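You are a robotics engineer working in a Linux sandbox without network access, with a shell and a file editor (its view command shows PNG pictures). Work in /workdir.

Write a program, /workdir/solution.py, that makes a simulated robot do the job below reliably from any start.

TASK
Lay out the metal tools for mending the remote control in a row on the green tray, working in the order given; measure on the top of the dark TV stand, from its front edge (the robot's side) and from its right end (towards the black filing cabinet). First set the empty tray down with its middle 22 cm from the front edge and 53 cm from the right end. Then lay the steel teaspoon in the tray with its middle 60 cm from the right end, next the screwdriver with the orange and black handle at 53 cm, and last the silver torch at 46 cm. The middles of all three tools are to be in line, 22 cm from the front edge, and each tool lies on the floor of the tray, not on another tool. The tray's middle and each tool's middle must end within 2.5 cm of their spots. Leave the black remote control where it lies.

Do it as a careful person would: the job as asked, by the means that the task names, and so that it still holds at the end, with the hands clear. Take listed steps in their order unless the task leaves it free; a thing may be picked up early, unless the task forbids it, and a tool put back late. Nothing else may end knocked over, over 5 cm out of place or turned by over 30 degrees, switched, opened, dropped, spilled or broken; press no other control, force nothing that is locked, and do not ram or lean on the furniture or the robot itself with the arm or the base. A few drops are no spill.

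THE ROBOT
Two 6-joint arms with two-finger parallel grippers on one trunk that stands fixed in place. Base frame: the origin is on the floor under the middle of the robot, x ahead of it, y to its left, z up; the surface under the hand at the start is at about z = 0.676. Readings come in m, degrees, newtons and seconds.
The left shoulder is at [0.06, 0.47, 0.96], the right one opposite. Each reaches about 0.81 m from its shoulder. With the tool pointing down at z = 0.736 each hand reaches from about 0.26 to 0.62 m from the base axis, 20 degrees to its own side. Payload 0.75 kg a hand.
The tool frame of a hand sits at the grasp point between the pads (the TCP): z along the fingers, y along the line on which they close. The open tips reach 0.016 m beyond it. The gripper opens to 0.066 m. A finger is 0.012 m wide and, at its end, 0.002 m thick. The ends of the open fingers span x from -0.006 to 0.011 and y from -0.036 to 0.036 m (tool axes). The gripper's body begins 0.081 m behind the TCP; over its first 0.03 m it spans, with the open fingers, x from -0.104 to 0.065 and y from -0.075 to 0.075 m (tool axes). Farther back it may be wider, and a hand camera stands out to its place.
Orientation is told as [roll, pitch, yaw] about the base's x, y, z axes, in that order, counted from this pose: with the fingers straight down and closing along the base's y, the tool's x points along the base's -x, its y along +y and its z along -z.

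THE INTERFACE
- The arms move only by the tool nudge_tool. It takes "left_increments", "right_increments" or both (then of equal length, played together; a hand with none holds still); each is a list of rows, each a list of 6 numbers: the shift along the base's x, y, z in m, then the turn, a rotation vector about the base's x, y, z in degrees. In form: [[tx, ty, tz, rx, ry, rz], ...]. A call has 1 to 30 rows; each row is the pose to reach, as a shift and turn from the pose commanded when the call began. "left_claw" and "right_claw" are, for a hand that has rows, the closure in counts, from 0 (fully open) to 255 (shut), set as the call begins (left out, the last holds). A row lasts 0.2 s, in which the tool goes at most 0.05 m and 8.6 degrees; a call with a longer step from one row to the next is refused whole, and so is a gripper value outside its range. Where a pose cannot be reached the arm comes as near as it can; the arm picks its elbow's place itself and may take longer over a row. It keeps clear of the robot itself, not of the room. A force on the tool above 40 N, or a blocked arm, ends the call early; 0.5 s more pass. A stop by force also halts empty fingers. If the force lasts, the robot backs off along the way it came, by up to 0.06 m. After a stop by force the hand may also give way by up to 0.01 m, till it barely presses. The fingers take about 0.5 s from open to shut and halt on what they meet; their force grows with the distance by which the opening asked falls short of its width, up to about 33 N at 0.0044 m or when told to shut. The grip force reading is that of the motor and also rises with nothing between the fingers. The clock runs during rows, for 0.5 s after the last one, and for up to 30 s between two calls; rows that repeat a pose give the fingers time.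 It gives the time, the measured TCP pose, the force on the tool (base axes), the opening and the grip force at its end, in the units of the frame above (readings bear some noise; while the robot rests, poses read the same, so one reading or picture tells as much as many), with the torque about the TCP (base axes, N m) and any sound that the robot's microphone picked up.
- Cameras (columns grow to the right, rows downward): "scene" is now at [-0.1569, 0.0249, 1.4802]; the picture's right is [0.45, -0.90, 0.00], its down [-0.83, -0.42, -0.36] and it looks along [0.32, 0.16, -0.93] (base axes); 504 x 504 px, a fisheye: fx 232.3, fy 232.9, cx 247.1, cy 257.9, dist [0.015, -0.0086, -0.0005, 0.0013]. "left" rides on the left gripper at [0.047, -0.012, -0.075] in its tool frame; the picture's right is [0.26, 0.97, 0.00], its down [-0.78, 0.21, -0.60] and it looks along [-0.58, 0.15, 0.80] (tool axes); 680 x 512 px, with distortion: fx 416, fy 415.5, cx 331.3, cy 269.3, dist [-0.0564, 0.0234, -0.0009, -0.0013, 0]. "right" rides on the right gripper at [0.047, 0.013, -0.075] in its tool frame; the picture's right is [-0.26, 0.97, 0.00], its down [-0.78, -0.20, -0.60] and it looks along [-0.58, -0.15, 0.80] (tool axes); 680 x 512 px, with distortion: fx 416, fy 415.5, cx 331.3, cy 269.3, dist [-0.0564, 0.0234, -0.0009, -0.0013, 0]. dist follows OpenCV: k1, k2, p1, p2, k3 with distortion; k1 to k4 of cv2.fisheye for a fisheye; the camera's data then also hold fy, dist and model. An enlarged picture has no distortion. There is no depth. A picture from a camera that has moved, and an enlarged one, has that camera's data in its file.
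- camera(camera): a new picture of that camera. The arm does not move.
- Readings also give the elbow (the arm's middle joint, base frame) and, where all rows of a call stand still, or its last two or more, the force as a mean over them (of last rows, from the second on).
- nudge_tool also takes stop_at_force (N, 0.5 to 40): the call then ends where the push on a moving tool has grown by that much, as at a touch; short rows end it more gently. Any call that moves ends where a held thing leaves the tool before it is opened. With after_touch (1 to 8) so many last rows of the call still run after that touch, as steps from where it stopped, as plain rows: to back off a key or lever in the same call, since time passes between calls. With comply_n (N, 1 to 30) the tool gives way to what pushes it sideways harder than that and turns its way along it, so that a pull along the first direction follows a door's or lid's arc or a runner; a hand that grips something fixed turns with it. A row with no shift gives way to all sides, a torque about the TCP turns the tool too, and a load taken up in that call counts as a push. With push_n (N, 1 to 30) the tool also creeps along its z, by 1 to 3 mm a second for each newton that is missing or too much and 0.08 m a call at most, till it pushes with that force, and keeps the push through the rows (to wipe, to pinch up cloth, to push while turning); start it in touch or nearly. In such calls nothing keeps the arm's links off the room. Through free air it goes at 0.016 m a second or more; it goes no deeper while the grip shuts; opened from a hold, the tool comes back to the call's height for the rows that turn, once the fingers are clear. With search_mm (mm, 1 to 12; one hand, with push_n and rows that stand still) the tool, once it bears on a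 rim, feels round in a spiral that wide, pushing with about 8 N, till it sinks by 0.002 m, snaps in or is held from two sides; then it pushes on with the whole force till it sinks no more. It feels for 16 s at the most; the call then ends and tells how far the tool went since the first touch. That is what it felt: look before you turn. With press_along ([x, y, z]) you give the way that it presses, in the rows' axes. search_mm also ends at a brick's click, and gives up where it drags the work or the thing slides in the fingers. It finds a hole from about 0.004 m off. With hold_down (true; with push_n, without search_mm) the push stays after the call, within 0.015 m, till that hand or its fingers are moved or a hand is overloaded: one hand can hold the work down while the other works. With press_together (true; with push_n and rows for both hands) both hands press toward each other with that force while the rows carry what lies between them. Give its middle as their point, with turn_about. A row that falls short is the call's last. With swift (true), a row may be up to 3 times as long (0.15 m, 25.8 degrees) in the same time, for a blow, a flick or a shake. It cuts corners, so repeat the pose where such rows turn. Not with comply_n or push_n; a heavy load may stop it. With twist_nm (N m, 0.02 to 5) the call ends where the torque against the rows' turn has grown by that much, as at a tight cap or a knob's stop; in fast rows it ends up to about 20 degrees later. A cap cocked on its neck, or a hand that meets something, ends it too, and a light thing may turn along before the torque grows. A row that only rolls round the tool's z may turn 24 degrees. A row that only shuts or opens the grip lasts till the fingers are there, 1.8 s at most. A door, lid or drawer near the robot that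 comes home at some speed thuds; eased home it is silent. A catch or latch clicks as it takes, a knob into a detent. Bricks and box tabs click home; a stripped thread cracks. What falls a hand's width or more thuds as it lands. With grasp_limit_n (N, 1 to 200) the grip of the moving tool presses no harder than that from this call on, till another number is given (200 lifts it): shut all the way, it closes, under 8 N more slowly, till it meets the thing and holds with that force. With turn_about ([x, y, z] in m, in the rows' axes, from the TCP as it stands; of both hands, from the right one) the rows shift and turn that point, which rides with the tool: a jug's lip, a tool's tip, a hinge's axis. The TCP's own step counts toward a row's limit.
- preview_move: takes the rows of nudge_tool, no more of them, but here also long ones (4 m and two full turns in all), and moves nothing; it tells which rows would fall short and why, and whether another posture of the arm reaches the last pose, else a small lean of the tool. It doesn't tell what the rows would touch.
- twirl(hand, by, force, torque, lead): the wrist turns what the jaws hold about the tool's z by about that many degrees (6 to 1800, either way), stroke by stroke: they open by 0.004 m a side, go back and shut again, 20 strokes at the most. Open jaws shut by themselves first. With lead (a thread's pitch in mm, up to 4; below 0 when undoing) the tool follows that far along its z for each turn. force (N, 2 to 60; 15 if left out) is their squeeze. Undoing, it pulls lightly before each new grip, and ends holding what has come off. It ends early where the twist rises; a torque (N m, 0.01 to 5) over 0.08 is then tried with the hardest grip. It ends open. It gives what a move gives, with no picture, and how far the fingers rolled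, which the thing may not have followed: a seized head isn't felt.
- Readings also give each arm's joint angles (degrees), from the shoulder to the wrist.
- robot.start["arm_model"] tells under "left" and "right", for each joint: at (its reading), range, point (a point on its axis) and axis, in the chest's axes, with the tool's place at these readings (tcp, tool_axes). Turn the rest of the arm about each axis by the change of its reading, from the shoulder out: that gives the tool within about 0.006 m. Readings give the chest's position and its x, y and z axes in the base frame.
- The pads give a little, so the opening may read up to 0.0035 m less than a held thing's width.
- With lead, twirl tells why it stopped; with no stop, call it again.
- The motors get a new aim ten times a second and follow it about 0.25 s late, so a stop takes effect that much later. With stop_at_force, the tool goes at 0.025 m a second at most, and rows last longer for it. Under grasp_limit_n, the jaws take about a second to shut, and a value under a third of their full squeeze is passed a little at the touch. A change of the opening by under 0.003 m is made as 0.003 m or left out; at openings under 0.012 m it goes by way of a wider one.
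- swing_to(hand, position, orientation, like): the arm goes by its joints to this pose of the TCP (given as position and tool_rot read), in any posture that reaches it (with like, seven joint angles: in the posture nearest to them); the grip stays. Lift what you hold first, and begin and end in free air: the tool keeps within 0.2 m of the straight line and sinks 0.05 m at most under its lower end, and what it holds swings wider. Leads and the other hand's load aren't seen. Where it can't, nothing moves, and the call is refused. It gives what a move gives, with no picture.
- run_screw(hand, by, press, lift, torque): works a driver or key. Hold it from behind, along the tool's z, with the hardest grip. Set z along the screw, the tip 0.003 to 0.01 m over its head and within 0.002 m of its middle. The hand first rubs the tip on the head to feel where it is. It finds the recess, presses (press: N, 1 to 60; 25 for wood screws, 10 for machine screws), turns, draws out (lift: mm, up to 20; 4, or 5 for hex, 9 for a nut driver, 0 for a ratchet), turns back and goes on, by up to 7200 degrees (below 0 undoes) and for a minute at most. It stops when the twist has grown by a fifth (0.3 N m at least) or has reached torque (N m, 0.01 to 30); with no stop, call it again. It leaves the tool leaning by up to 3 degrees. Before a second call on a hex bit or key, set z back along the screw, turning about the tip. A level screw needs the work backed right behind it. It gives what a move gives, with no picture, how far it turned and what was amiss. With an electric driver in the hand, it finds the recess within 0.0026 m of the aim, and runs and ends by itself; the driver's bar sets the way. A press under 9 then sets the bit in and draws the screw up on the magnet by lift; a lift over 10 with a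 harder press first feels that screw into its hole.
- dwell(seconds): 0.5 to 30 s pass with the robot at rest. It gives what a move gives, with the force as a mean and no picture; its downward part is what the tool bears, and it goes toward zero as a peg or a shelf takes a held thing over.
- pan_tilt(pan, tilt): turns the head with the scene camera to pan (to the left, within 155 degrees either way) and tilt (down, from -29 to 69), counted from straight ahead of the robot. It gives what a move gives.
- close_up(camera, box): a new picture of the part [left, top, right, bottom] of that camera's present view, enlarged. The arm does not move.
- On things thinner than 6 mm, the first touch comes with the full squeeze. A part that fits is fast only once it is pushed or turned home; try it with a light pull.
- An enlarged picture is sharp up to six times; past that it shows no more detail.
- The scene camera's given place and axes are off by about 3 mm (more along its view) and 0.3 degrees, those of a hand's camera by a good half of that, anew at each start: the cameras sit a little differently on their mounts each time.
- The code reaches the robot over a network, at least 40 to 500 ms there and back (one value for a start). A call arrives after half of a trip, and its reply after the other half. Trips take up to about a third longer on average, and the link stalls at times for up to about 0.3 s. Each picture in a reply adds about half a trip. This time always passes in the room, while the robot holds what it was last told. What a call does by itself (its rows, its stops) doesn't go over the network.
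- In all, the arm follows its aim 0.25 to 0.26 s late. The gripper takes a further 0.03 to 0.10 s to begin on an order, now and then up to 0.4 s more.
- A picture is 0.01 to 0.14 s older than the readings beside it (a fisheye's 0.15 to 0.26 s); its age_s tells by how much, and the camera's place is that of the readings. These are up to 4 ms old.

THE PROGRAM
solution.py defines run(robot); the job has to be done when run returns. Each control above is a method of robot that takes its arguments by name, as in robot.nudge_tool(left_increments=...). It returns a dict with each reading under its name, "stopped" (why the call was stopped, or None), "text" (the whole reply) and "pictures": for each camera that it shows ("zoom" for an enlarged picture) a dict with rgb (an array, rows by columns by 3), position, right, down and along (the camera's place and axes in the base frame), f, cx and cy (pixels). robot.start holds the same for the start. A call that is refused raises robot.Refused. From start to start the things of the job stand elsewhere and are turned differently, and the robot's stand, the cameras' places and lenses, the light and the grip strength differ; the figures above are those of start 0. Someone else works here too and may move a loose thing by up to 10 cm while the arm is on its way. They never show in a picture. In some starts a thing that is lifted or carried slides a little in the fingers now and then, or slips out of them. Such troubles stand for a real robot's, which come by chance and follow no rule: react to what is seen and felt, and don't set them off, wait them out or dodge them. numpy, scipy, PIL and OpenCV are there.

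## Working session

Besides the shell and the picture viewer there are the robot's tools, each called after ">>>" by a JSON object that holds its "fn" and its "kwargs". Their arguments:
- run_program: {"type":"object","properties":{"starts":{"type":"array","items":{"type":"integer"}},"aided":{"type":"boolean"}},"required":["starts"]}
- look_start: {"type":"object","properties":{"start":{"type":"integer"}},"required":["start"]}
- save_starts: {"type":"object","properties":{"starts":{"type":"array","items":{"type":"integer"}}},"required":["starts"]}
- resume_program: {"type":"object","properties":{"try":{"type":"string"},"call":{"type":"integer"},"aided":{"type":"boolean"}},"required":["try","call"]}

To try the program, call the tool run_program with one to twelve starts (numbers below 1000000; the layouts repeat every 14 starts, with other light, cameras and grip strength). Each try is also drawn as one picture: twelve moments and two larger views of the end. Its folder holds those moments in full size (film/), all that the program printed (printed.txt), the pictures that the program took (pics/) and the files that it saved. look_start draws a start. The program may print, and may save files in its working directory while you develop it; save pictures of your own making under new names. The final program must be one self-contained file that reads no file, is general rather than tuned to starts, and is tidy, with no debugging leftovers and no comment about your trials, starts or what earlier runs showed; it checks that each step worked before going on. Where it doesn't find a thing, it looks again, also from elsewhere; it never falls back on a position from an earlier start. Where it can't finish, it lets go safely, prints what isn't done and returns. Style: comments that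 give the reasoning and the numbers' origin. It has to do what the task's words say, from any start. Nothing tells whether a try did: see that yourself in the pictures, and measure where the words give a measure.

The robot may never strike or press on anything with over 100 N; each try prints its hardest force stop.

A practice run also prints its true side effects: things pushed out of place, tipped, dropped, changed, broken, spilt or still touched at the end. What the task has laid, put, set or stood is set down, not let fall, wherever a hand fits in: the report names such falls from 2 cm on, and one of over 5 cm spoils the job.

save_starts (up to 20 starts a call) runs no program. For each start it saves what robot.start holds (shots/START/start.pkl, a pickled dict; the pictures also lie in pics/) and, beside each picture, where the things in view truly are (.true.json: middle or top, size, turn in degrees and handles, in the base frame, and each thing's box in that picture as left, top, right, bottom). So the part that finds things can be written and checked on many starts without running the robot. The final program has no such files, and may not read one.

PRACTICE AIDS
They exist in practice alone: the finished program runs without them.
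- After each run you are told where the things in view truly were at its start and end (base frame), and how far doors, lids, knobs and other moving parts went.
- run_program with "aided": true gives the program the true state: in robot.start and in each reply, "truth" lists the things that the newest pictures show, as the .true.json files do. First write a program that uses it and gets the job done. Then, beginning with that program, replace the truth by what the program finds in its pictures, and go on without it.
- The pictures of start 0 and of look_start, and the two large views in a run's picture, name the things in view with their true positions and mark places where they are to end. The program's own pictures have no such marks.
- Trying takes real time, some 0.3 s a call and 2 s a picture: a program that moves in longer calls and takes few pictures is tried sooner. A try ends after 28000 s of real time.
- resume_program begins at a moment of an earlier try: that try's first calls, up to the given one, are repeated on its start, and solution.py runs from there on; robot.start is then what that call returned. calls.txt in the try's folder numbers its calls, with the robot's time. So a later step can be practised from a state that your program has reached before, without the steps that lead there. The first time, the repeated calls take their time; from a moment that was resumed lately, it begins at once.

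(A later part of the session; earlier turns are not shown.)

```bash
cd /workdir; cat src/d_*.py src/e_*.py
```

```text
# ---------------------------------------------------------------- the arms

FULL_OPENING = 0.066
# Out of the head camera's sight of the top; the left hand also keeps off the exercise ball.
PARKING = {'left': np.array([0.24, 0.38, 1.05]), 'right': np.array([0.26, -0.44, 1.05])}
# A finger's cross-sections from the tip up: z, x from and to, y from and to beyond the opening.
FINGER = np.array([[16, -3, 11, 0, 2], [-45, -28, 26, 3, 23], [-56, -28, 28, 4, 26]]) * MM
# How far friction holds each joint back from its aim, and how far the shoulder sags per metre of
# reach, as aims and readings differ.
FRICTION_LAG = np.array([0.15, 1.15, 0.5, 0.1, 0.22, 0.12]) * DEG
SAG_PER_REACH = np.array([0, -3.1, -0.5, 0, 0, 0]) * DEG
# Spread of the errors between read and true pose: six joint zeros, lean of the arm's foot, shift
# and turn against the head camera's frame, shift and turn of the hand camera on its mount.
ERROR_SPREAD = np.r_[np.array([0.7, 0.3, 0.4, 3.0, 1.3, 2.5]) * DEG, [0.6 * DEG] * 3,
                     [5.2 * MM] * 3, [0.45 * DEG] * 3, [1.8 * MM] * 3, [0.2 * DEG] * 3]
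# What those errors leave unexplained from one picture to the next.
ERROR_DRIFT = np.r_[np.zeros(9), [1.0 * MM] * 3, [0.15 * DEG] * 3, np.zeros(6)]


def fingers(opening):
    """The corners of both fingers in tool axes, by finger and cross-section."""
    return np.array([[[(x, side * (opening / 2 + y), z) for x in xs for y in ys]
                      for z, xs, ys in zip(FINGER[:, 0], FINGER[:, 1:3], FINGER[:, 3:])] for side in (1, -1)])


class Arm:
    """One arm. Poses (p, R) are true ones, in the frame that the head camera measures in."""

    def __init__(self, robot, side):
        self.robot, self.side = robot, side
        self.sign = 1 if side == 'left' else -1
        model, chest = robot.start['arm_model'][side], np.array(robot.start['chest position'])
        self.joints = [i for i, (low, high) in enumerate(model['range']) if high > low]
        self.home = np.radians(model['at'])[self.joints]
        self.limits = np.radians(model['range'])[self.joints]
        self.pivots = np.array(model['point'])[self.joints] + chest
        self.axes = unit(np.array(model['axis'])[self.joints])
        self.tool = np.array(model['tcp']) + chest, squared_up(model['tool_axes'])
        self.shoulder = self.pivots[1]
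        self.error, self.doubt = np.zeros(len(ERROR_SPREAD)), np.diag(ERROR_SPREAD ** 2)
        self.lag, self.sag, self.way = FRICTION_LAG.copy(), np.zeros(6), np.zeros(6)
        self.read(robot.start)
        self.aim = p, R = self.reading
        camera = View(robot.start['pictures'][side])
        self.mount = (camera.p - p) @ R, R.T @ camera.R

    def read(self, reply):
        self.opening = reply[self.side + '_opening']
        self.q = np.radians(reply[self.side + '_joint angles'])[self.joints]
        self.note(np.array(reply[self.side + '_position']), from_rpy(reply[self.side + '_tool_rot']))

    def note(self, p, R):
        """Take in a reading of the tool's pose, which is finer than that of the joints."""
        at, facing, jacobian = self.chain(self.q)
        self.reading, self.q = (p, R), self.q + self.correction(jacobian, p - at, R @ facing.T)

    @staticmethod
    def correction(jacobian, shift, turn):
        return np.linalg.solve(jacobian.T @ jacobian + 1e-5 * np.eye(6), jacobian.T @ np.r_[shift, rotvec(turn)])

    def chain(self, q):
        """The tool's pose by the arm model, and its Jacobian."""
        R, shift, pivots, axes = np.eye(3), np.zeros(3), [], []
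        for pivot, axis, angle in zip(self.pivots, self.axes, q - self.home):
            pivots.append(R @ pivot + shift)
            axes.append(R @ axis)
            R = R @ rot(axis * angle)
            shift = pivots[-1] - R @ pivot
        p = R @ self.tool[0] + shift
        return p, R @ self.tool[1], np.vstack([np.cross(axes, p - np.array(pivots)).T, np.transpose(axes)])

    def true_pose(self, q):
        """The tool's pose with the errors learnt so far, and its Jacobian."""
        zeros, lean, shift, turn = np.split(self.error[:15], [6, 9, 12])
        p, R, jacobian = self.chain(q + zeros)
        return self.shoulder + rot(lean) @ (p - self.shoulder) + shift, rot(turn + lean) @ R, jacobian

    @property
    def pose(self):
        return self.true_pose(self.q)[:2]

    def solve(self, p, R, q=None):
        """Joint angles for a pose, near q or else with the elbow up; None if out of reach."""
        if q is None:
            q = self.home.copy()
            out, out_home = p - self.shoulder, self.tool[0] - self.shoulder
            swing = wrap(np.arctan2(out[1], out[0]) - np.arctan2(out_home[1], out_home[0]))
            twist = R @ self.tool[1].T
            q[0] += swing * self.axes[0, 2]
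            q[5] += (np.arctan2(twist[1, 0] - twist[0, 1], twist[0, 0] + twist[1, 1]) - swing) * self.axes[5, 2]
            q[5] = wrap(q[5])
        for _ in range(30):
            at, facing, jacobian = self.true_pose(q)
            if max(np.abs(p - at).max(), np.abs(R - facing).max()) < 1e-4:
                return q
            step = self.correction(jacobian, p - at, R @ facing.T)
            q = q + step * min(1, 0.3 / np.abs(step).max())
        return None

    def route(self, start, p, R, step):
        """Joint angles along a straight line from the angles start to a pose, one set a row."""
        p0, R0, _ = self.true_pose(start)
        end = self.solve(p, R)
        if end is None:
            raise Setback(f'the {self.side} hand cannot reach its next pose')
        # The turn about the vertical goes the way round that keeps the wrist inside its range.
        _, _, z, w = Rotation.from_matrix(R @ R0.T).as_quat()
        rough = (end - start)[[0, 5]] @ self.axes[[0, 5], 2]
        twist = rough + wrap(2 * np.arctan2(z, w) - rough)
        lean = rotvec(rot(-twist * UP) @ R @ R0.T)
        rows = max(np.linalg.norm(p - p0) / step, (abs(twist) + np.linalg.norm(lean)) / (6 * DEG), 1)
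        route, (low, high) = [start], (self.limits + [-10 * DEG, 10 * DEG]).T   # a wrist may fall that far short
        for t in np.linspace(0, 1, int(np.ceil(rows)) + 1)[1:]:
            route.append(self.solve(p0 + t * (p - p0), rot(t * twist * UP) @ rot(t * lean) @ R0, route[-1]))
            if route[-1] is None or np.any((route[-1] < low) | (route[-1] > high)):
                raise Setback(f'the way of the {self.side} hand leaves its reach')
        return route[1:]

    def play(self, poses, **options):
        """Send poses of the arm model as rows, in as many calls as they need."""
        steps, (p0, R0) = [], self.aim
        for p, R in poses:   # a row may go 50 mm and 8.6 degrees
            turn = rotvec(R @ R0.T)
            parts = int(max(np.linalg.norm(p - p0) / 0.045, np.linalg.norm(turn) / (8 * DEG))) + 1
            steps += [(p0 + t * (p - p0), rot(t * turn) @ R0) for t in np.arange(1, parts + 1) / parts]
            p0, R0 = p, R
        for first in range(0, len(steps), 20):   # 20 rows turn less than half a turn
            batch, (p0, R0) = steps[first:first + 20], self.aim
            rows = [np.r_[p - p0, rotvec(R @ R0.T) / DEG].tolist() for p, R in batch]
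            reply = self.robot.nudge_tool(**{self.side + '_increments': rows}, **options)
            self.read(reply)
            self.aim = batch[-1]
            if reply['stopped']:
                self.aim, self.way = self.reading, np.zeros(6)
                raise Setback(f'the {self.side} arm stopped: {reply["stopped"]}')

    def move(self, p, R, step=0.025, free=True):
        """Go straight to a pose. Each joint is aimed ahead by its lag, in the way that it turns;
        a move through free air also shows how large lag and sag are at present."""
        before, turned_at, poses = self.way, self.q, []
        for q in self.route(self.q, p, R, step):
            clear_way = np.abs(q - turned_at) > 0.08 * DEG   # less is not worth a reversal
            self.way = np.where(clear_way, np.sign(q - turned_at), self.way)
            turned_at = np.where(clear_way, q, turned_at)
            sag = self.sag + SAG_PER_REACH * np.linalg.norm((self.chain(q)[0] - self.shoulder)[:2])
            poses.append(self.chain(q + sag + self.way * self.lag)[:2])
        self.play(poses + poses[-1:])
        if free:
            short = 0.7 * np.clip(q - self.q, -1.5 * DEG, 1.5 * DEG)   # a part of it is chance
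            by_lag = np.where(self.way * before < 0, 0.4 * short, 0)
            self.lag = np.clip(self.lag + self.way * by_lag, 0.5 * FRICTION_LAG, 1.6 * FRICTION_LAG)
            self.sag = np.clip(self.sag + short - by_lag, -3 * DEG, 3 * DEG)
        return p - self.pose[0]

    def settle(self, p, R, within=2 * MM, step=0.025):
        """Move, and repeat while the hand rests too far from the pose."""
        for _ in range(4):
            miss = self.move(p, R, step)
            if np.linalg.norm(miss) < within:
                return
        if np.linalg.norm(miss) > within + 6 * MM:
            raise Setback(f'the {self.side} hand stays {np.linalg.norm(miss) / MM:.0f} mm short')

    def relax(self):
        """Aim at where the hand is, so that it no longer presses."""
        self.move(*self.pose, free=False)

    def grip(self, opening):
        claw = int(np.clip(round(255 * (1 - opening / FULL_OPENING)), 0, 255))
        self.play([self.aim] * 4, **{self.side + '_claw': claw})

    def park(self):
        """Go out of the head camera's way. After swing_to the aim is known exactly, as it is not
        at the start or after a stop."""
        place = PARKING[self.side]
        try:
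            self.move(place, DOWN, step=0.035, free=False)
        except Setback as trouble:
            print(trouble)
        self.read(self.robot.swing_to(hand=self.side, position=place.tolist(), orientation=[0, 0, 0]))
        self.aim, self.way = (place, DOWN), np.zeros(6)

    def picture(self):
        """The hand camera's picture, with the fingers blanked."""
        view = View(self.robot.camera(camera=self.side)['pictures'][self.side])
        R = view.R @ self.mount[1].T
        p = view.p - R @ self.mount[0]
        self.note(p, R)
        for finger in fingers(self.opening) @ R.T + p:
            view.clear[cover(view, np.linspace(finger[:-1], finger[1:], 8).reshape(-1, 3), 12)] = 0
        return self.posed(view)

    def posed(self, view):
        """The picture with its camera where the errors learnt so far put it."""
        view, (p, R) = copy.copy(view), self.pose
        view.p = p + R @ (self.mount[0] + self.error[15:18])
        view.R = R @ rot(self.error[18:]) @ self.mount[1]
        return view

    def effect(self, point):
        """How a point of the hand shifts and turns with each of the errors."""
        p, R, jacobian = self.true_pose(self.q)
        at_tool = np.c_[jacobian, np.vstack([turning(p - self.shoulder), np.eye(3)]), np.eye(6)]
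        return np.c_[np.vstack([rigid(point[None], p)[0], np.eye(6)[3:]]) @ at_tool, np.kron(np.eye(2), R)]

    def calibrate(self, view, things):
        """Match a hand picture against things at known places and learn the arm's errors from it,
        as a Kalman filter does. Gives each thing as the picture places it, with its agreement."""
        self.doubt = self.doubt + np.diag(ERROR_DRIFT ** 2)
        for first in (True, False):
            view = self.posed(view)
            effect = self.effect(view.p)
            outlines = [thing.outline(view.p) for thing in things]
            outline = [np.concatenate(part) for part in zip(*outlines)]
            owner = np.repeat(np.arange(len(things)), [len(points) for points, _, _ in outlines])
            # Besides the camera, each thing may move by the little that its place is unsure.
            motion = np.concatenate([-rigid(outline[0], view.p)] + [
                rigid(outline[0], thing.p)[..., [0, 1, 2, 5]] * (owner == i)[:, None, None]
                for i, thing in enumerate(things)], axis=2)
            doubt = np.diag(np.r_[np.zeros(6), *[
                (3 * MM, 3 * MM, 0.7 * MM, 1.2 * DEG) if thing.shape in TOOLS else
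                (1.5 * MM, 1.5 * MM, 0.7 * MM, 0.15 * DEG) for thing in things]] ** 2)
            doubt[:6, :6] = expected = effect @ self.doubt @ effect.T
            unsure = np.trace(expected[3:, 3:]) > (2 * DEG) ** 2
            x, left, agreement = match(view, outline, motion, doubt, 3000 if unsure and first else 600)
            shares = [share(agreement[owner == i]) for i in range(len(things))]
            if np.nansum(agreement) < 15 or not np.nanmax(shares + [0]) > 0.45:
                return [(thing, np.minimum(part, 0)) for thing, part in zip(things, shares)]
            gain = self.doubt @ effect.T @ np.linalg.inv(expected)
            self.error = self.error + gain @ x[:6]
            if np.linalg.norm(x[3:6]) < 2 * DEG:   # a larger turn is fitted again from where it led
                break
        self.doubt = self.doubt - gain @ (expected - left[:6, :6]) @ gain.T
        return [(thing.moved(np.array([dx, dy, 0, 0, 0, turn])), part)
                for thing, (dx, dy, _, turn), part in zip(things, x[6:].reshape(-1, 4), shares)]


# ---------------------------------------------------------------- choosing how to hold and where to put

LINK, HAND = 0.303, 0.2      # upper arm or forearm; wrist to grasp point (from the arm model)
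LONGEST_REACH = 0.58         # elbow bent by 34 degrees; straighter, friction alone trips the force stop
STEEPEST_ARM = 77 * DEG      # upper arm from the vertical, 4 degrees short of its limit
LEAST_WRIST_BEND = 14 * DEG  # a straight wrist lines up two joints, which then swing wildly
DECK_EDGE, DECK_TOP = 0.19, 0.85   # the robot's deck, with a margin
DECK_SHADOW = 0.27           # nearer than this the head camera does not see the stand
PAD_MIDDLE = 3.5 * MM        # along the tool's x
HOVER = 0.13                 # from this height the hand camera sees a whole tool
LOW, HIGH = 0.02, 0.062      # how far a tool is lifted where its way is free, and to clear the 40 mm rim
TRAY_LIFT = 0.04             # held by one wall, the tray hangs up to 8 degrees
PITCHES, ROLLS = range(-40, 41, 10), (0, -10, 10, -20, 20, -30, 30)
PLAIN = np.s_[:2 * len(PITCHES), :3]   # a tool's grips at its balance point, with little roll

Plan = collections.namedtuple('Plan', 'cost arm thing pick target place')


class Grip(collections.namedtuple('Grip', 'p R width cost row')):
    """The tool's pose in a thing's frame and the thing's width there; or a table of such."""

    def at(self, index):
        return Grip(*(field[index] for field in self))

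    def on(self, thing, height=0.0):
        """The tool's pose on a thing, drawn back along the fingers until it is so much higher."""
        R = thing.R @ self.R
        return thing.placed(self.p) + R[..., 2] * height / np.minimum(R[..., 2:, 2], -0.7), R

    def holding(self, shape, p, R):
        """The thing that a hand at this pose has in this grip."""
        thing = Thing(shape, p, 0)
        thing.R = R @ self.R.T
        thing.p = p - thing.R @ self.p
        return thing


@functools.cache
def grips(shape):
    """The ways to hold a shape: a row for each place and pitch, a column for each roll.
    Pitch leans the hand along the thing or the tray's wall and gives reach. Roll leans it across;
    a tool just turns about its axis with that, so it may differ between taking and laying."""
    places = []   # (point, heading, width, the fingertips' height over the ground, cost)
    if shape is TRAY:   # held off the middle or by a short wall it sags more
        x, y = TRAY_HALF - TRAY_WALL / 2
        for side in (-1, 1):
            places += [([side * x, off * MM, 0.022], np.pi / 2, TRAY_WALL, 7 * MM, abs(off) / 7) for off in (0, -35, 35)]
            places += [([0, side * y, 0.022], 0, TRAY_WALL, 7 * MM, 3)]
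    else:   # a deep grip is safer; a shallow one leaves the lower fingertip room to roll
        for along, cost in shape.grasps.items():
            half, height = (np.interp(along * MM, shape.rings[:, 0, 0], shape.rings[:, 0, k]) for k in (1, 2))
            places += [([along * MM, 0, height], 0, 2 * half, max(height - depth, 2.5 * MM), cost + extra)
                       for depth, extra in ((max(9 * MM, 0.6 * height), 0), (5.5 * MM, 2))]
    table, per_roll = [], 4 if shape is SPOON else 1   # rolled jaws tip the flat spoon on its edge
    for (point, heading, width, lowest, cost), flip, pitch in itertools.product(places, (0, np.pi), PITCHES):
        leant = rot([0, pitch * DEG, 0]) @ DOWN
        tip = ((fingers(0)[0, 0] - [PAD_MIDDLE, 0, 0]) @ leant[2]).min()
        pad = np.array([PAD_MIDDLE, 0, (point[2] + tip - lowest) / leant[2, 2]])
        table.append([(point - R @ pad, R, width, cost + (pitch / 30) ** 4 + per_roll * (roll / 10) ** 2, len(table))
                      for roll in (ROLLS[:1] if shape is TRAY else ROLLS)
                      for R in [rot((heading + flip) * UP) @ rot([roll * DEG, 0, 0]) @ leant]])
    return Grip(*(np.array([[entry[k] for entry in row] for row in table]) for k in range(5)))


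@functools.cache
def hand_points():
    """Points on each shut finger, and on the gripper's body with its cameras, in tool axes."""
    corners = fingers(0)
    levels = np.linspace(corners[:, 0], corners[:, 1], 13, axis=1)
    body = ([(x, y, -0.081) for x in (-0.035, 0, 0.035) for y in np.linspace(-0.075, 0.075, 7)]
            + [(x, y, z) for x, z in ((0.065, -0.065), (0.04, -0.06), (-0.125, -0.1)) for y in (-0.025, 0, 0.025)])
    return (*np.linspace(levels[..., :2, :], levels[..., 2:, :], 5, axis=1).reshape(2, -1, 3), np.array(body))


def clears_ball(stand, p, R):
    """Spheres about the fingers, the gripper's body and the wrist, each with 20 mm to spare."""
    ball = stand.spot(*BALL_SPOT) + BALL_RADIUS * UP
    return np.all([np.linalg.norm(p - back * R[..., 2] - ball, axis=-1) > BALL_RADIUS + radius
                   for back, radius in ((0, 0.06), (0.09, 0.14), (HAND, 0.11))], axis=0)


class Surroundings:
    """All that a hand has to keep clear of while it handles one shape."""

    def __init__(self, stand, things, shape):
        self.stand = stand
        others = [thing.surface for thing in things.values() if thing.shape is not shape]
        self.tree = cKDTree(np.vstack(others + [[0, 0, 0]]))

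    def room(self, thing, grip):
        """How far each finger and the gripper's body are from all else when shut on a thing.
        The fingers are tried nearer together, so that a slight overlap shows as less than zero."""
        (p, R), rooms = grip.on(thing), []
        tucked = np.minimum(grip.width / 2, 8 * MM)
        for part, side in zip(hand_points(), (1, -1, 0)):
            middle = p + side * R[..., 1] * (grip.width / 2 - tucked)[..., None]
            points = middle[..., None, :] + part @ R.swapaxes(-1, -2)
            room = self.tree.query(points, distance_upper_bound=0.04)[0].min(-1)
            height = points[..., 2].min(-1) - min(thing.p[2], TOP + TRAY_FLOOR)
            if side:   # on a rolled hand the lower finger sinks as it opens, and would drag the tray along
                to_ground = (height - 1.5 * MM) / np.maximum(-side * R[..., 2, 1], 0.01) - tucked
                room = np.minimum(np.where(room > 4 * MM, room - tucked, -np.inf), 2 * to_ground)
            else:
                room = np.where(np.minimum(room, height) > 8 * MM, np.minimum(room, height), -np.inf)
            barred = (self.stand.local(points)[..., 0] > 0.01) | (points[..., 0] < DECK_EDGE) & (points[..., 2] < DECK_TOP)
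            rooms.append(np.where(barred.any(-1), -np.inf, np.minimum(room, 0.03)))   # the wall is just behind
        return np.array(rooms)

    def blocks(self, shape, grip, way):
        """At which poses of a way the load or the hand comes too near anything. The margin is small
        only towards the way's ends, where the hand is at rest."""
        loads = [grip.holding(shape, *pose) for pose in way]
        gaps = [min(self.room(load, grip).min(), self.tree.query(load.surface[::5])[0].min()) for load in loads]
        rows = np.arange(len(way))
        return np.flatnonzero(gaps < np.minimum(6 + 4 * np.minimum(rows, rows[::-1]), 18) * MM)

    def costs(self, arm, thing, table):
        """The cost of each grip on a thing; infinite where it lacks reach or room."""
        p, R = table.on(thing)
        wrist = p - HAND * R[..., 2] - arm.shoulder
        reach = np.linalg.norm(wrist, axis=-1)
        slope, half_bend = np.arccos(wrist[..., 2] / reach), np.arccos(np.minimum(reach / (2 * LINK), 1))
        outward = (R[..., :2, 2] * unit(wrist[..., :2])).sum(-1)
        wrist_bend = np.pi - np.arctan2(outward, -R[..., 2, 2]) - slope - half_bend
        twist = np.abs(wrap(np.arctan2(R[..., 1, 1], R[..., 0, 1]) - np.pi / 2 - np.arctan2(wrist[..., 1], wrist[..., 0])))
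        within = ((reach < LONGEST_REACH) & (slope - half_bend < STEEPEST_ARM) & (wrist_bend > LEAST_WRIST_BEND)
                  & (twist < 160 * DEG) & clears_ball(self.stand, p, R) & clears_ball(self.stand, *table.on(thing, HOVER)))
        room = np.full(within.shape, -np.inf)
        room[within] = self.room(thing, table.at(within)).min(0)
        # Each shortfall counts by its square, in units of what is barely worth avoiding.
        shortfalls = [(reach - 0.48) / 0.045, (reach - 0.555) / 0.006, twist / 2.5, (30 * DEG - wrist_bend) / (12 * DEG),
                      (28 * MM - room) / (9 * MM), (8 * MM - room) / (2.5 * MM)]
        return np.where(room > -4 * MM, table.cost + (np.maximum(shortfalls, 0) ** 2).sum(0), np.inf)


def pairings(arm, table, thing, pick_costs, target, place_costs):
    """Plans that take a thing and lay it at a target with grips of the same row."""
    totals = pick_costs.min(1) + place_costs.min(1)
    return [Plan(totals[i], arm, thing, table.at((i, pick_costs[i].argmin())), target, table.at((i, place_costs[i].argmin())))
            for i in np.flatnonzero(np.isfinite(totals))]


def cheapest_picks(arm, around, thing, count):
    """The rows of grips with which a thing is taken most easily, and their costs."""
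    costs = around.costs(arm, thing, grips(thing.shape))
    rows = [row for row in np.argsort(costs.min(1))[:count] if np.isfinite(costs[row].min())]
    return grips(thing.shape).at(rows), costs[rows]


def direct_plans(arms, around, thing, targets):
    return [plan for arm in arms for table, costs in [cheapest_picks(arm, around, thing, 60)] for target in targets
            for plan in pairings(arm, table, thing, costs, target, around.costs(arm, target, table))]


def is_sound(plan, stand):
    """Whether the whole way, from parking to parking, lies within the arm's reach and joint
    ranges and clear of the ball."""
    arm, lift = plan.arm, HIGH * UP
    (a, A), (b, B), parking = plan.pick.on(plan.thing), plan.place.on(plan.target), (PARKING[arm.side], DOWN)
    way = [arm.solve(*parking)]
    try:
        for pose in (plan.pick.on(plan.thing, HOVER), (a, A), (a + lift, A), (b + lift, B), (b, B),
                     plan.place.on(plan.target, HOVER), parking):
            way += arm.route(way[-1], *pose, 0.04)
    except Setback:
        return False
    return (np.all((way > arm.limits[:, 0] + 3 * DEG) & (way < arm.limits[:, 1] - 3 * DEG))
            and all(clears_ball(stand, *arm.true_pose(q)[:2]) for q in way))


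def inside(points, thing, margin):
    """Which points lie over a tray, grown by a margin."""
    return np.all(np.abs(thing.local(points)[..., :2]) < TRAY_HALF + margin, axis=-1)


def sweeps(tray, motion, thing):
    """Whether the moving tray comes too near a thing. Tools get a margin, as they can be put
    aside; the remote has to stay where it is."""
    margin = 0 if thing.shape is REMOTE else 8 * MM
    return any(inside(thing.surface, tray.moved(t * motion), margin).any() for t in np.linspace(0, 1, 8)[1:])


def tray_stopover_plans(arms, around, tray, motion, others):
    """Plans that take the tray part of the way, to where another grip serves for the rest."""
    plans = []
    for part, outward in patch((0.25, 0.5, 0.75), (0, 0.02, 0.04, 0.06)):
        leg = part * motion + [outward, 0, 0, 0, 0, 0]
        spot = tray.moved(leg)
        if around.stand.margin(spot.surface).min() > 0 and not any(sweeps(tray, leg, thing) for thing in others):
            onward = min([plan.cost for plan in direct_plans(arms, around, spot, [tray.moved(motion)])] + [60])
            plans += [plan._replace(cost=plan.cost + onward + 8 - part) for plan in direct_plans(arms, around, tray, [spot])]
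    return plans


def stopover_plans(arms, around, later, thing, goals, tray, keep_out, stops):
    """Plans that lay a tool on a free spot, in the head camera's view and outside the tray places
    keep_out. Their costs include the way on to the tool's goal: direct, or by one more stop, which
    is the dearer the more stops it has made."""
    stand, shape = around.stand, thing.shape
    hull, plain = shape.surface[::len(shape.surface) // 60], grips(shape).at(PLAIN)
    spots = []
    for front, right in patch(np.arange(0.04, STAND_DEPTH, 0.02), np.arange(0.1, 0.9, 0.03)):
        at = stand.spot(front, right)
        for quarter in range(4):
            spot = Thing(shape, at, stand.yaw + quarter * np.pi / 2, ground(at, tray))
            points = spot.placed(hull)
            if (stand.margin(points).min() > 0.025 and points[:, 0].min() > DECK_SHADOW
                    and np.linalg.norm(at - thing.p) > 0.02
                    and not any(inside(points, place, 0.025).any() for place in keep_out)
                    and around.tree.query(points, distance_upper_bound=0.02)[0].min() > 0.02):
                spots.append(spot)
    # Tried are the spots that both arms reach best, and those nearest to the tool.
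    spots.sort(key=lambda spot: max(np.linalg.norm(spot.placed(plain.p.mean((0, 1))) - arm.shoulder) for arm in arms))
    spots = spots[:180] + sorted(spots[180:], key=lambda spot: np.linalg.norm(spot.p - thing.p))[:60]
    picks = {arm: cheapest_picks(arm, around, thing, 14) for arm in arms}
    ends = {arm: np.min([later.costs(arm, goal, plain) for goal in goals], axis=(0, 2)) for arm in arms}
    plans = []
    for spot in spots:
        takes = {arm: later.costs(arm, spot, plain).min(1) for arm in arms}
        onward = min(np.minimum(takes[arm] + ends[arm], 2 * takes[arm] + 18 + 20 * stops).min() for arm in arms)
        plans += [plan._replace(cost=plan.cost + onward + 3)
                  for arm, (table, costs) in picks.items() if np.isfinite(onward) and len(costs)
                  for plan in pairings(arm, table, thing, costs, spot, around.costs(arm, spot, table))]
    return plans
```

```bash
cd /workdir; cat src/f_*.py
```

```text
# ---------------------------------------------------------------- the job

# The task allows 25 mm and the head camera measures to about 6 mm. A thing is laid again while it
# is over GOOD off; once the job has gone on from it, only when it is over STILL_GOOD off.
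GOOD, STILL_GOOD = 10 * MM, 18 * MM
MOST_ROUNDS = 40
# Poses (x, y, heading) from which the left hand looks over the stand; mirrored for the right.
LOOKOUTS = [(0.40, 0.25, 0), (0.40, 0.20, -70), (0.29, 0.33, -90), (0.29, 0.20, -90), (0.29, 0.05, -90)]


class Moved(Setback):
    """A hand has seen its thing in another pose, from which the job is planned anew."""


class Job:
    def __init__(self, robot):
        self.robot = robot
        self.arms = [Arm(robot, 'left'), Arm(robot, 'right')]
        self.stand, self.things, self.head = None, {}, None
        self.calibrated, self.met = set(), set()
        self.corrections, self.stops, self.failures = (collections.Counter() for _ in range(3))
        self.regrips, self.spoon_missed = 0, False
        self.load = None         # the grip that a hand is shut with
        self.unsettled = set()   # still to be set down by hand, wherever they lie: what has slipped, for one

    # ------------------------------------------------ looking

    def turn_head(self, pan, tilt):
        self.robot.pan_tilt(pan=pan, tilt=tilt)
        self.robot.dwell(seconds=0.5)
        self.head = View(self.robot.camera(camera='scene')['pictures']['scene'])

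    def enlarged(self, x, y):
        """A head picture of the top around a point; 136 pixels span the stand's depth."""
        u, v = np.rint(self.head.project(np.array([x, y, TOP])))
        box = [int(u - 68), int(v - 68), int(u + 68), int(v + 68)]
        return View(self.robot.close_up(camera='scene', box=box)['pictures']['zoom'])

    def landmarks(self):
        return [self.stand] + [thing for shape, thing in self.things.items() if shape is not REMOTE]

    def look_out(self, arm, x, y, heading):
        arm.move(np.array([x, arm.sign * y, TOP + 0.22]), rot(arm.sign * heading * DEG * UP) @ DOWN, step=0.035)
        view = arm.picture()
        arm.calibrate(view, self.landmarks())
        return arm.posed(view)

    def get_ready(self, arm):
        arm.grip(FULL_OPENING)
        if arm not in self.calibrated:
            for lookout in LOOKOUTS[:2]:
                self.look_out(arm, *lookout)
            self.calibrated.add(arm)

    def survey(self):
        """Find everything anew. What is missed is sought with the head turned, then by the hands."""
        self.things = {}
        for other_way in (None, (0, 38), (0, 50)):
            if other_way:
                self.turn_head(*other_way)
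            view = stitched([self.enlarged(0.5, y) for y in (0.36, -0.38, 0.0)])
            self.stand = find_stand(view) or self.stand
            if self.stand:
                self.things = find_things(view, self.stand, self.things, self.unsettled)
            if not self.missing():
                return
        for arm in self.arms:
            if self.stand and self.missing():
                try:
                    self.get_ready(arm)
                    for lookout in LOOKOUTS:
                        if self.missing():
                            view = self.look_out(arm, *lookout)
                            self.things = find_things(view, self.stand, self.things, self.unsettled)
                finally:
                    arm.park()

    def missing(self):
        return [shape for shape in SPOTS if shape not in self.things]

    def sight(self, arm, thing, close=False):
        """Look at a thing from above; gives it as it lies to the hand. From close up the fingers
        may hide it, which tells nothing against it."""
        shape, view = thing.shape, arm.picture()
        seen, agreement = next(one for one in arm.calibrate(view, self.landmarks()) if one[0].shape is shape)
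        if close and np.isnan(agreement):
            return thing
        # Pushed along its own edges a thing still half fits, so a better fit nearby is sought too.
        rivals = [refit(arm.posed(view), seen, 25 * MM, 6 * DEG)]
        if shape in self.unsettled and shape in TOOLS and not close:
            rivals.append(refit_fallen(arm.posed(view), seen, self.things))
        for rival, better in rivals:
            if better > np.nan_to_num(agreement) + 0.08:
                seen, agreement = rival, better
        if not agreement > (0.3 if close else 0.45):
            raise Setback(f'the {shape.name} is not where it was seen')
        self.things[shape] = seen
        return seen

    def in_hand(self, arm, shape, grip):
        """A held tool as the grip should have it, and as the hand camera sees it (or None)."""
        view, (p, R) = arm.picture(), arm.pose
        meant = grip.holding(shape, p, R)
        spread = [6 * MM, 1.5 * MM, 3 * MM, 1 * DEG, 6 * DEG, 1.5 * DEG]   # it slides and swivels between the pads
        seen, agreement = fit(view, meant, np.kron(np.eye(2), R) * spread, p)
        return meant, seen if agreement > 0.4 else None

    def check_tray(self):
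        """Someone may have moved the tray since the survey."""
        tray = self.things[TRAY]
        now, agreement = refit(self.enlarged(*tray.p[:2]), tray, 15 * MM, 3 * DEG)
        if agreement < 0.3 or np.linalg.norm(now.p - tray.p) > 8 * MM:
            raise Setback('the tray is not where it was seen')

    # ------------------------------------------------ handling

    def holds(self, arm):
        """Empty jaws read zero; on a thing they read up to 3.5 mm too little."""
        return self.load is not None and max(self.load.width - 7 * MM, 0.7 * MM) < arm.opening < self.load.width + 6 * MM

    def gaps(self, thing, grip, widest):
        """How far each finger stands off a thing: half the room beside it."""
        room = Surroundings(self.stand, self.things, thing.shape).room(thing, grip)
        return np.clip(room[:2] / 2, 2 * MM, widest)

    def take(self, arm, thing, grip):
        """Come in along the fingers and shut them on the thing. Someone may move it meanwhile, so
        the hand looks at each stage and goes lower only when the thing has stayed where it was."""
        shape, planned = thing.shape, thing
        self.get_ready(arm)
        for height in (HOVER, 0.07):
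            arm.move(*grip.on(thing, height), step=0.035)
            thing = self.sight(arm, thing)
            if thing.differs(planned) > 12 * MM:
                raise Moved(f'the {shape.name} lies otherwise than it seemed')
        # The jaws open more to the side with more room; shutting, they push the thing to their middle.
        gaps = self.gaps(thing, grip, 14 * MM)
        grip = grip._replace(p=grip.p + grip.R[:, 1] * (gaps[0] - gaps[1]) / 2)
        arm.grip(grip.width + gaps.sum())
        arm.settle(*grip.on(thing, 0.04), step=0.01)
        for height in (0.018, 0):   # in two stages, so a finger that lands on something presses lightly
            (before, R), thing = grip.on(thing), self.sight(arm, thing, close=True)
            along, across, _ = np.abs((grip.on(thing)[0] - before) @ R)
            if along > 10 * MM or across > 4 * MM:
                raise Setback(f'the {shape.name} has moved')
            miss = arm.move(*grip.on(thing, height), step=0.005, free=height > 0)
            if np.linalg.norm(miss) > 8 * MM:
                raise Setback(f'the fingers met something above the {shape.name}')
        if shape is SPOON and self.spoon_missed:
            # Fallen on its face it has its handle flat on the ground, so the fingertips go down to that.
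            p, R = grip.on(thing)
            tips = (fingers(0)[:, 0] @ R[2]).min() + p[2] - ground(p, self.things.get(TRAY))
            arm.move(p - (tips + 3 * MM) * UP, R, step=0.003, free=False)
            arm.relax()
        self.load = grip
        self.unsettled.add(shape)
        arm.grip(0)
        if not self.holds(arm):
            self.spoon_missed |= shape is SPOON
            raise Setback(f'the fingers did not get the {shape.name}')
        return thing

    def lift_tray(self, arm):
        """Gives the height. With tools in it the tray is only eased over the top, or they would roll."""
        laden = any(inside(self.things[tool].p, self.things[TRAY], 0) for tool in TOOLS if tool in self.things)
        (p, R), height = arm.pose, 8 * MM if laden else TRAY_LIFT
        arm.move(p + height * UP, R, step=0.012)
        return height

    def lift_tool(self, arm, plan):
        """Lift a tool and take it past all that is in its way; gives the height to go on at.
        It travels high only as far as it must, so that a slip does no harm."""
        shape, (a, A), (b, B) = plan.thing.shape, arm.pose, plan.place.on(plan.target)
        start = arm.route(arm.q, a + LOW * UP, A, 0.02)[-1]
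        way = [arm.true_pose(q)[:2] for q in [start] + arm.route(start, b + LOW * UP, B, 0.01)]
        blocked = Surroundings(self.stand, self.things, shape).blocks(shape, plan.pick, way)
        rise, first, last = (HIGH - LOW, blocked[0] - 1, blocked[-1] + 1) if len(blocked) else (0, 0, len(way))
        if first > 0:
            arm.move(*way[0], step=0.012)
        p, R = way[max(first, 0)]
        arm.settle(p + rise * UP, R, within=5 * MM, step=0.015)
        if not self.holds(arm):
            raise Setback(f'the {shape.name} has slipped out')
        meant, seen = self.in_hand(arm, shape, plan.pick)
        if not seen and not self.regrips:   # swivelled far, it would catch on the rim
            self.regrips += 1
            raise Setback(f'the {shape.name} does not seem to sit well in the fingers')
        hangs = meant.surface[:, 2].min() - seen.surface[:, 2].min() if seen else 0.04
        extra = hangs if hangs > 7 * MM else 0   # less is within the picture's doubt
        if extra:
            arm.move(p + (rise + extra) * UP, R, step=0.012)
        if last < len(way) - 2:
            p, R = way[last]
            arm.move(p + (rise + extra) * UP, R, step=0.02)
            self.check_tray()
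            rise = 0
        return LOW + rise + extra

    def lay(self, arm, target, grip, height, check=None):
        """Carry the load over a target, lower it until it bears on the ground, and let go."""
        shape, (p, R) = target.shape, grip.on(target)
        arm.move(p + height * UP, R, step=0.02)
        if check:
            check()
        if shape in TOOLS:
            meant, seen = self.in_hand(arm, shape, grip)
            if seen:   # aim off by as much as it has slid
                p, R = grip.on(target.moved(np.r_[(meant.p - seen.p)[:2], 0, wrap(meant.yaw - seen.yaw) * UP]))
        arm.settle(p + height * UP, R, within=3 * MM, step=0.01)
        if height >= LOW:   # the joints reverse on the way down, which is better learnt in free air
            arm.move(p + min(height - 7 * MM, 0.026) * UP, R, step=0.008)
        self.lower(arm, p, R)
        if not self.holds(arm):
            raise Setback(f'the {shape.name} has slipped out')
        if arm.pose[0][2] - p[2] > 22 * MM:   # more than it can have slid between the pads
            raise Setback(f'something lies under the {shape.name}')
        self.release(arm, max(self.gaps(target, grip, 8 * MM).min(), 3 * MM))

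    def lower(self, arm, p, R):
        """Go down to just below p in short steps, until the load keeps the hand above its aim.
        The force reading is no help here: it is mostly friction."""
        for above in np.arange(-2 * MM, arm.pose[0][2] - p[2] - 4 * MM, 7 * MM)[::-1]:
            if arm.move(p + above * UP, R, step=0.004, free=False)[2] < -5 * MM:
                return

    def release(self, arm, gap):
        """Stop pressing first, or the hand would drop to the ground as it opens."""
        width, self.load = self.load.width, None
        try:
            arm.relax()
        finally:
            arm.grip(min(max(width, arm.opening) + 2 * gap, FULL_OPENING))

    def withdraw(self, arm):
        """Set down whatever is still held, draw the fingers straight back and park."""
        try:
            if self.holds(arm):
                p, R = arm.pose
                self.lower(arm, np.r_[p[:2], TOP + self.load.p[2]], R)
        except Setback as trouble:
            print(trouble)
        if self.load:
            self.release(arm, 5 * MM)
        for height, step in ((0.075, 0.008), (HOVER + 0.025, 0.025)):
            p, R = arm.pose
            try:
                if p[2] < TOP + height:
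                    arm.move(p + R[:, 2] * (TOP + height - p[2]) / min(R[2, 2], -0.7), R, step=step)
            except Setback as trouble:
                print(trouble)
        arm.park()

    def transfer(self, plan):
        arm, shape = plan.arm, plan.thing.shape
        try:
            thing = self.take(arm, plan.thing, plan.pick)
            home = arm.pose[0]
            try:
                if shape is TRAY:
                    self.lay(arm, plan.target, plan.place, self.lift_tray(arm))
                else:
                    self.lay(arm, plan.target, plan.place, self.lift_tool(arm, plan), self.check_tray)
            except Setback:
                p, R = arm.pose
                if self.holds(arm) and np.linalg.norm((p - home)[:2]) > 12 * MM:   # back to where it came from
                    height = max(p[2] - home[2], TRAY_LIFT if shape is TRAY else HIGH)
                    arm.move(np.r_[p[:2], home[2] + height], R, step=0.012)
                    self.lay(arm, thing, plan.pick, height)
                raise
            self.unsettled.discard(shape)
        finally:
            self.withdraw(arm)

    # ------------------------------------------------ deciding

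    def goals(self, shape, tray=None):
        """A thing on its spot, either way round. The screwdriver is only 40 mm shorter than the
        tray is deep, so the tools' line lies halfway between the spots and the tray's middle."""
        spot, yaw, z = self.stand.spot(*SPOTS[shape]), self.stand.yaw, TOP
        if tray:
            spot = spot - tray.R[:, 0] * tray.local(spot)[0] / 2
            yaw, z = tray.yaw, TOP + TRAY_FLOOR
        return [Thing(shape, spot, yaw + turn, z) for turn in (0, np.pi)]

    def distance(self, shape):
        return np.linalg.norm((self.things[shape].p - self.stand.spot(*SPOTS[shape]))[:2])

    def is_met(self, shape):
        if shape not in self.things or TRAY not in self.things or shape in self.unsettled:
            return False
        thing, content = self.things[shape], shape in self.met or self.corrections[shape] >= 3
        askew = abs(wrap(thing.yaw - self.stand.yaw, np.pi))
        if self.distance(shape) > (STILL_GOOD if content else GOOD):
            return False
        if shape is TRAY:
            return askew < (8 if content else 4) * DEG
        apart = all(thing.clearance(self.things[tool]) > 2 * MM for tool in TOOLS[:TOOLS.index(shape)] if tool in self.things)
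        return askew < (25 if content else 12) * DEG and apart and inside(thing.surface, self.things[TRAY], 0).all()

    def unmet(self):
        return [shape for shape in SPOTS if not self.is_met(shape)]

    def choose(self, plans):
        """The cheapest sound plan; a grip costs more for each time that it has failed."""
        plans = [plan._replace(cost=plan.cost + 2 * self.failures[plan.arm, plan.thing.shape, plan.pick.row])
                 for plan in plans]
        tried = collections.Counter()
        for plan in sorted(plans, key=lambda plan: plan.cost):
            tried[plan.arm, plan.pick.row] += 1
            if tried[plan.arm, plan.pick.row] <= 6 and is_sound(plan, self.stand):   # else the grip itself is at fault
                return plan
        return None

    def stopovers(self, shape, tray_then, keep_out):
        around = Surroundings(self.stand, self.things, shape)
        later = Surroundings(self.stand, {**self.things, TRAY: tray_then}, shape)
        return stopover_plans(self.arms, around, later, self.things[shape],
                              self.goals(shape, tray_then), self.things[TRAY], keep_out, self.stops[shape])

    def plan_tray(self):
        """Move the tray, or first a tool that lies in its way or would be hemmed in by it."""
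        tray = self.things[TRAY]
        motion = np.r_[self.goals(TRAY)[0].p - tray.p, wrap(self.stand.yaw - tray.yaw, np.pi) * UP]
        way = [tray.moved(t * motion) for t in np.linspace(0, 1, 8)]
        outside = [thing for thing in self.things.values() if not inside(thing.surface, tray, 5 * MM).all()]
        for thing in outside:
            shape, in_way = thing.shape, sweeps(tray, motion, thing)
            if shape is REMOTE:
                if in_way:
                    raise Setback('the remote control lies in the way of the tray')
                continue
            upright = grips(shape).at((PITCHES.index(0), 0))
            room = Surroundings(self.stand, {TRAY: way[-1]}, shape).room(thing, upright).min()
            if in_way or (room < 16 * MM and inside(thing.surface, way[-1], 0.05).any()):
                plan = self.choose(self.stopovers(shape, way[-1], way))
                if plan or in_way:
                    return plan
        around = Surroundings(self.stand, self.things, TRAY)
        plan = self.choose(direct_plans(self.arms, around, tray, way[-1:]))
        if not plan or plan.cost > 12:
            plan = self.choose([plan] * bool(plan) + tray_stopover_plans(self.arms, around, tray, motion, outside)) or plan
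        return plan

    def plan_tool(self, shape):
        """Lay a tool on its spot, or first where a hand that reaches the spot can take it well.
        Another tool goes aside first if it lies on that spot, has fallen on this one or hems it in."""
        tray, thing = self.things[TRAY], self.things[shape]
        goals = self.goals(shape, tray)
        others = sorted((self.things[tool] for tool in TOOLS if tool is not shape and tool in self.things), key=thing.clearance)
        for other in others:
            if other.clearance(goals[0]) < 8 * MM or other.shape in self.unsettled and other.clearance(thing) < 4 * MM:
                plan = self.choose(self.stopovers(other.shape, tray, [tray]))
                if plan:
                    return plan
        if all(other.clearance(goals[0]) > 4 * MM for other in others):
            direct = direct_plans(self.arms, Surroundings(self.stand, self.things, shape), thing, goals)
        else:
            direct = []
        plan = self.choose(direct)
        if not plan or plan.cost > 8:   # a stopover costs at least about that
            plan = self.choose([plan] * bool(plan) + self.stopovers(shape, tray, [])) or plan
        if not plan and others and others[0].clearance(thing) < 0.05:
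            plan = self.choose(self.stopovers(others[0].shape, tray, [tray]))
        return plan

    def step(self, shape):
        """One transfer towards bringing a shape to its spot; False if none is found."""
        if shape not in self.things:
            print(f'the {shape.name} is not to be seen')
            return False
        plan = self.plan_tray() if shape is TRAY else self.plan_tool(shape)
        if plan is None:
            print(f'no way is found to bring the {shape.name} to its spot')
            return False
        x, y, _ = plan.target.p
        print(f'{plan.arm.side} hand: {plan.thing.shape.name} to x {x:.3f}, y {y:.3f}')
        self.corrections[shape] += self.distance(shape) < STILL_GOOD
        self.failures[plan.arm, plan.thing.shape, plan.pick.row] += 1
        self.transfer(plan)
        self.failures.clear()
        self.regrips = 0
        self.stops[plan.thing.shape] += 1
        # To keep the task's order, what comes later and lies in the tray already is laid anew.
        order = list(SPOTS)
        self.unsettled.update(tool for tool in order[order.index(shape) + 1:]
                              if tool in self.things and inside(self.things[tool].p, self.things[TRAY], 0))
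        return True

    def work(self):
        for arm in self.arms:
            arm.park()
        self.turn_head(0, 50)
        idle, just_seen = 0, False
        for rounds_left in range(MOST_ROUNDS, -1, -1):
            try:
                if not just_seen:
                    self.survey()
                unmet, just_seen = self.unmet(), False
                if not unmet or not rounds_left or idle >= 3:
                    self.met = set(SPOTS) - set(unmet)
                    return
                self.met = set(itertools.takewhile(lambda shape: shape not in unmet, SPOTS))
                idle = 0 if self.step(unmet[0]) else idle + 1
            except (Setback, self.robot.Refused, ValueError) as trouble:   # the last from a fit that degenerates
                print(trouble)
                just_seen = isinstance(trouble, Moved)


def run(robot):
    job = Job(robot)
    try:
        job.work()
    except robot.Refused as refusal:
        print(f'The robot refused a call: {refusal}')
    unmet = job.unmet()
    if unmet:
        print('Not done: ' + ', '.join(f'the {shape.name} is not laid on its spot' for shape in unmet) + '.')
    else:
        print('Done: ' + ', '.join(f'{shape.name} {job.distance(shape) / MM:.0f} mm off' for shape in SPOTS) + '.')
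```

```bash
cd /workdir; ls runs | tail -15; cat runs/019_start2/printed.txt | head -60; grep -n -B6 -A2 "has moved" runs/019_start2/dev.txt | cut -c1-200 | head -90
```

```text
018_start2
018_start25
018_start3
018_start5
018_start6
019_start0
019_start1
019_start11
019_start12
019_start13
019_start2
019_start4
019_start5
019_start7
019_start9
right hand: screwdriver to x 0.540, y -0.350
left hand: teaspoon to x 0.577, y 0.400
the teaspoon has moved
left hand: teaspoon to x 0.577, y 0.400
the left arm stopped: stopped in row 1 (left hand): the held thing left the tool; the commanded pose is now the measured one
left hand: teaspoon to x 0.577, y 0.400
left hand: tray to x 0.418, y 0.050
left hand: teaspoon to x 0.420, y 0.119
SABOTAGE
left hand: teaspoon to x 0.420, y 0.119
the left arm stopped: stopped in row 6 (left hand): the held thing left the tool; the commanded pose is now the measured one
left hand: teaspoon to x 0.420, y 0.119
the teaspoon has moved
left hand: teaspoon to x 0.420, y 0.119
the teaspoon has moved
left hand: teaspoon to x 0.420, y 0.119
the teaspoon has moved
left hand: teaspoon to x 0.420, y 0.119
the left arm stopped: stopped in row 5 (left hand): the held thing left the tool; the commanded pose is now the measured one
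left hand: teaspoon to x 0.420, y 0.120
right hand: screwdriver to x 0.420, y 0.049
right hand: torch to x 0.421, y -0.021
Done: tray 5 mm off, teaspoon 2 mm off, screwdriver 2 mm off, torch 2 mm off.
57-[ 58    86]   move l [295 -62  61] miss [ 0.5 -0.3 -0.7] F [-6.9, 16.1, 7.0] op 33.0
58-[ 59    86]   cal 15 dp [-0.4  0.  -0.2] {'torc': 0.63, 'teas': 0.03}
59-[ 59    86]   sight [332.7 -42. ] -90.3 pitch 0 was [294.9 -76.9] truth [333. -38. 683.] -91.0 13
60-[ 60    87]   move l [294 -59  75] miss [ 1.1 -2.7  5.9] F [8.0, -15.8, -9.3] op 33.0
61-[ 61    89]   move l [293 -26 155] miss [ 0.2  0.1 -0.9] F [7.9, -14.0, -6.7] op 33.0
62-[ 62    94]   move l [240 380 374] miss [ 1.9  0.5 -2.7] F [1.8, -2.9, -7.9] op 33.0
63:[ 63    94] >> the teaspoon has moved
64-[ 66    94] SURVEY 16 4.0s goal [418  50] tray [410 275] -180 e[ 0 -5] | scre [ 539 -351] 91 e[ 0 -2] | torc [ 368 -251] 1 e[ 0 -3] | teas [333 -42] -88 e[ 0 -4] TILT13 z0.683 | remo [ 418 -348] 0 
65-[ 66    94] PLAN l:teas c10 g0+p-10 r0,0 ->0.577,0.400,90 1.7s unsettled []
--
229-[206   316]   move l [520 246  63] miss [-0.4 -1.6  1.1] F [-11.5, 4.7, 7.3] op 12.8
230-[207   316]   cal 47 dp [0.4 0.2 0.3] {'tray': 0.93, 'teas': 0.49}
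231-[207   316]   sight [520.5 198.4] 178.5 pitch 0 was [525.3 227. ] truth [529. 230. 683.] 175.0 13
232-[208   318]   move l [518 253  75] miss [-0.9  1.  -0.5] F [13.8, -5.4, -10.1] op 12.8
233-[209   319]   move l [505 283 155] miss [ 1.   0.3 -0. ] F [14.9, -5.4, -7.3] op 12.8
234-[210   322]   move l [240 380 374] miss [ 1.7 -1.6 -1.8] F [4.2, 0.2, -7.3] op 12.8
235:[211   323] >> the teaspoon has moved
236-[214   323] SURVEY 48 4.5s goal [418  49] tray [422  49] 1 e[ 0 -3] | scre [ 539 -351] 91 e[ 0 -2] | torc [ 368 -251] 1 e[ 0 -3] | teas [525 226] 178 e[-4 -4] TILT13 z0.683 | remo [ 418 -348] 0 e[
237-[214   323] PLAN l:teas c29 g3-p-10 r-10,0 ->0.420,0.119,-179 4.3s unsettled ['teas']
--
247-[221   343]   move l [508 239  64] miss [ 0.4 -0.3  0.8] F [-11.1, 5.9, 8.1] op 12.0
248-[222   343]   cal 51 dp [0.8 0.2 0.6] {'teas': 0.46}
249-[222   343]   sight [503.1 221.1] -179.7 pitch 0 was [525.6 227.2] truth [529. 230. 683.] 175.0 13
250-[223   345]   move l [507 241  75] miss [-0.3 -0.2 -1.4] F [12.9, -6.8, -10.0] op 12.0
251-[224   346]   move l [494 256 155] miss [-1.7  0.7 -0. ] F [13.9, -7.0, -5.7] op 12.0
252-[225   349]   move l [240 380 374] miss [ 3.3 -0.7  1.9] F [3.5, -1.2, -8.1] op 12.0
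253:[226   350] >> the teaspoon has moved
254-[229   350] SURVEY 52 4.5s goal [418  49] tray [422  49] 1 e[ 0 -3] | scre [ 539 -351] 91 e[ 0 -2] | torc [ 368 -251] 1 e[ 0 -3] | teas [525 226] 178 e[-4 -4] TILT13 z0.683 | remo [ 418 -348] 0 e[
255-[229   350] PLAN l:teas c32 g1-p-10 r-20,0 ->0.420,0.119,-179 4.4s unsettled ['teas']
--
266-[237   372]   move l [520 247  63] miss [ 0.4  1.  -0.2] F [15.6, -4.6, -8.4] op 12.8
267-[238   372]   cal 55 dp [ 0.1  0.  -0.3] {'tray': 0.91, 'teas': 0.51}
268-[238   372]   sight [519.  199.8] 179.1 pitch 0 was [525.9 227.4] truth [529. 230. 683.] 175.0 13
269-[239   373]   move l [518 250  75] miss [-0.2 -0.1  0.3] F [13.5, -5.5, -9.8] op 12.8
270-[240   374]   move l [505 280 155] miss [ 1.4 -0.2 -2.5] F [14.3, -6.2, -7.4] op 12.8
271-[241   378]   move l [240 380 374] miss [ 1.3 -1.4 -0.4] F [3.9, 0.4, -7.9] op 12.8
272:[242   378] >> the teaspoon has moved
273-[245   378] SURVEY 56 5.5s goal [418  49] tray [422  49] 1 e[ 0 -3] | scre [ 539 -351] 91 e[ 0 -2] | torc [ 368 -251] 1 e[ 0 -3] | teas [525 226] 178 e[-4 -4] TILT13 z0.683 | remo [ 418 -348] 0 e[
274-[245   378] PLAN l:teas c31 g3+p10 r10,0 ->0.420,0.119,-179 5.3s unsettled ['teas']
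```

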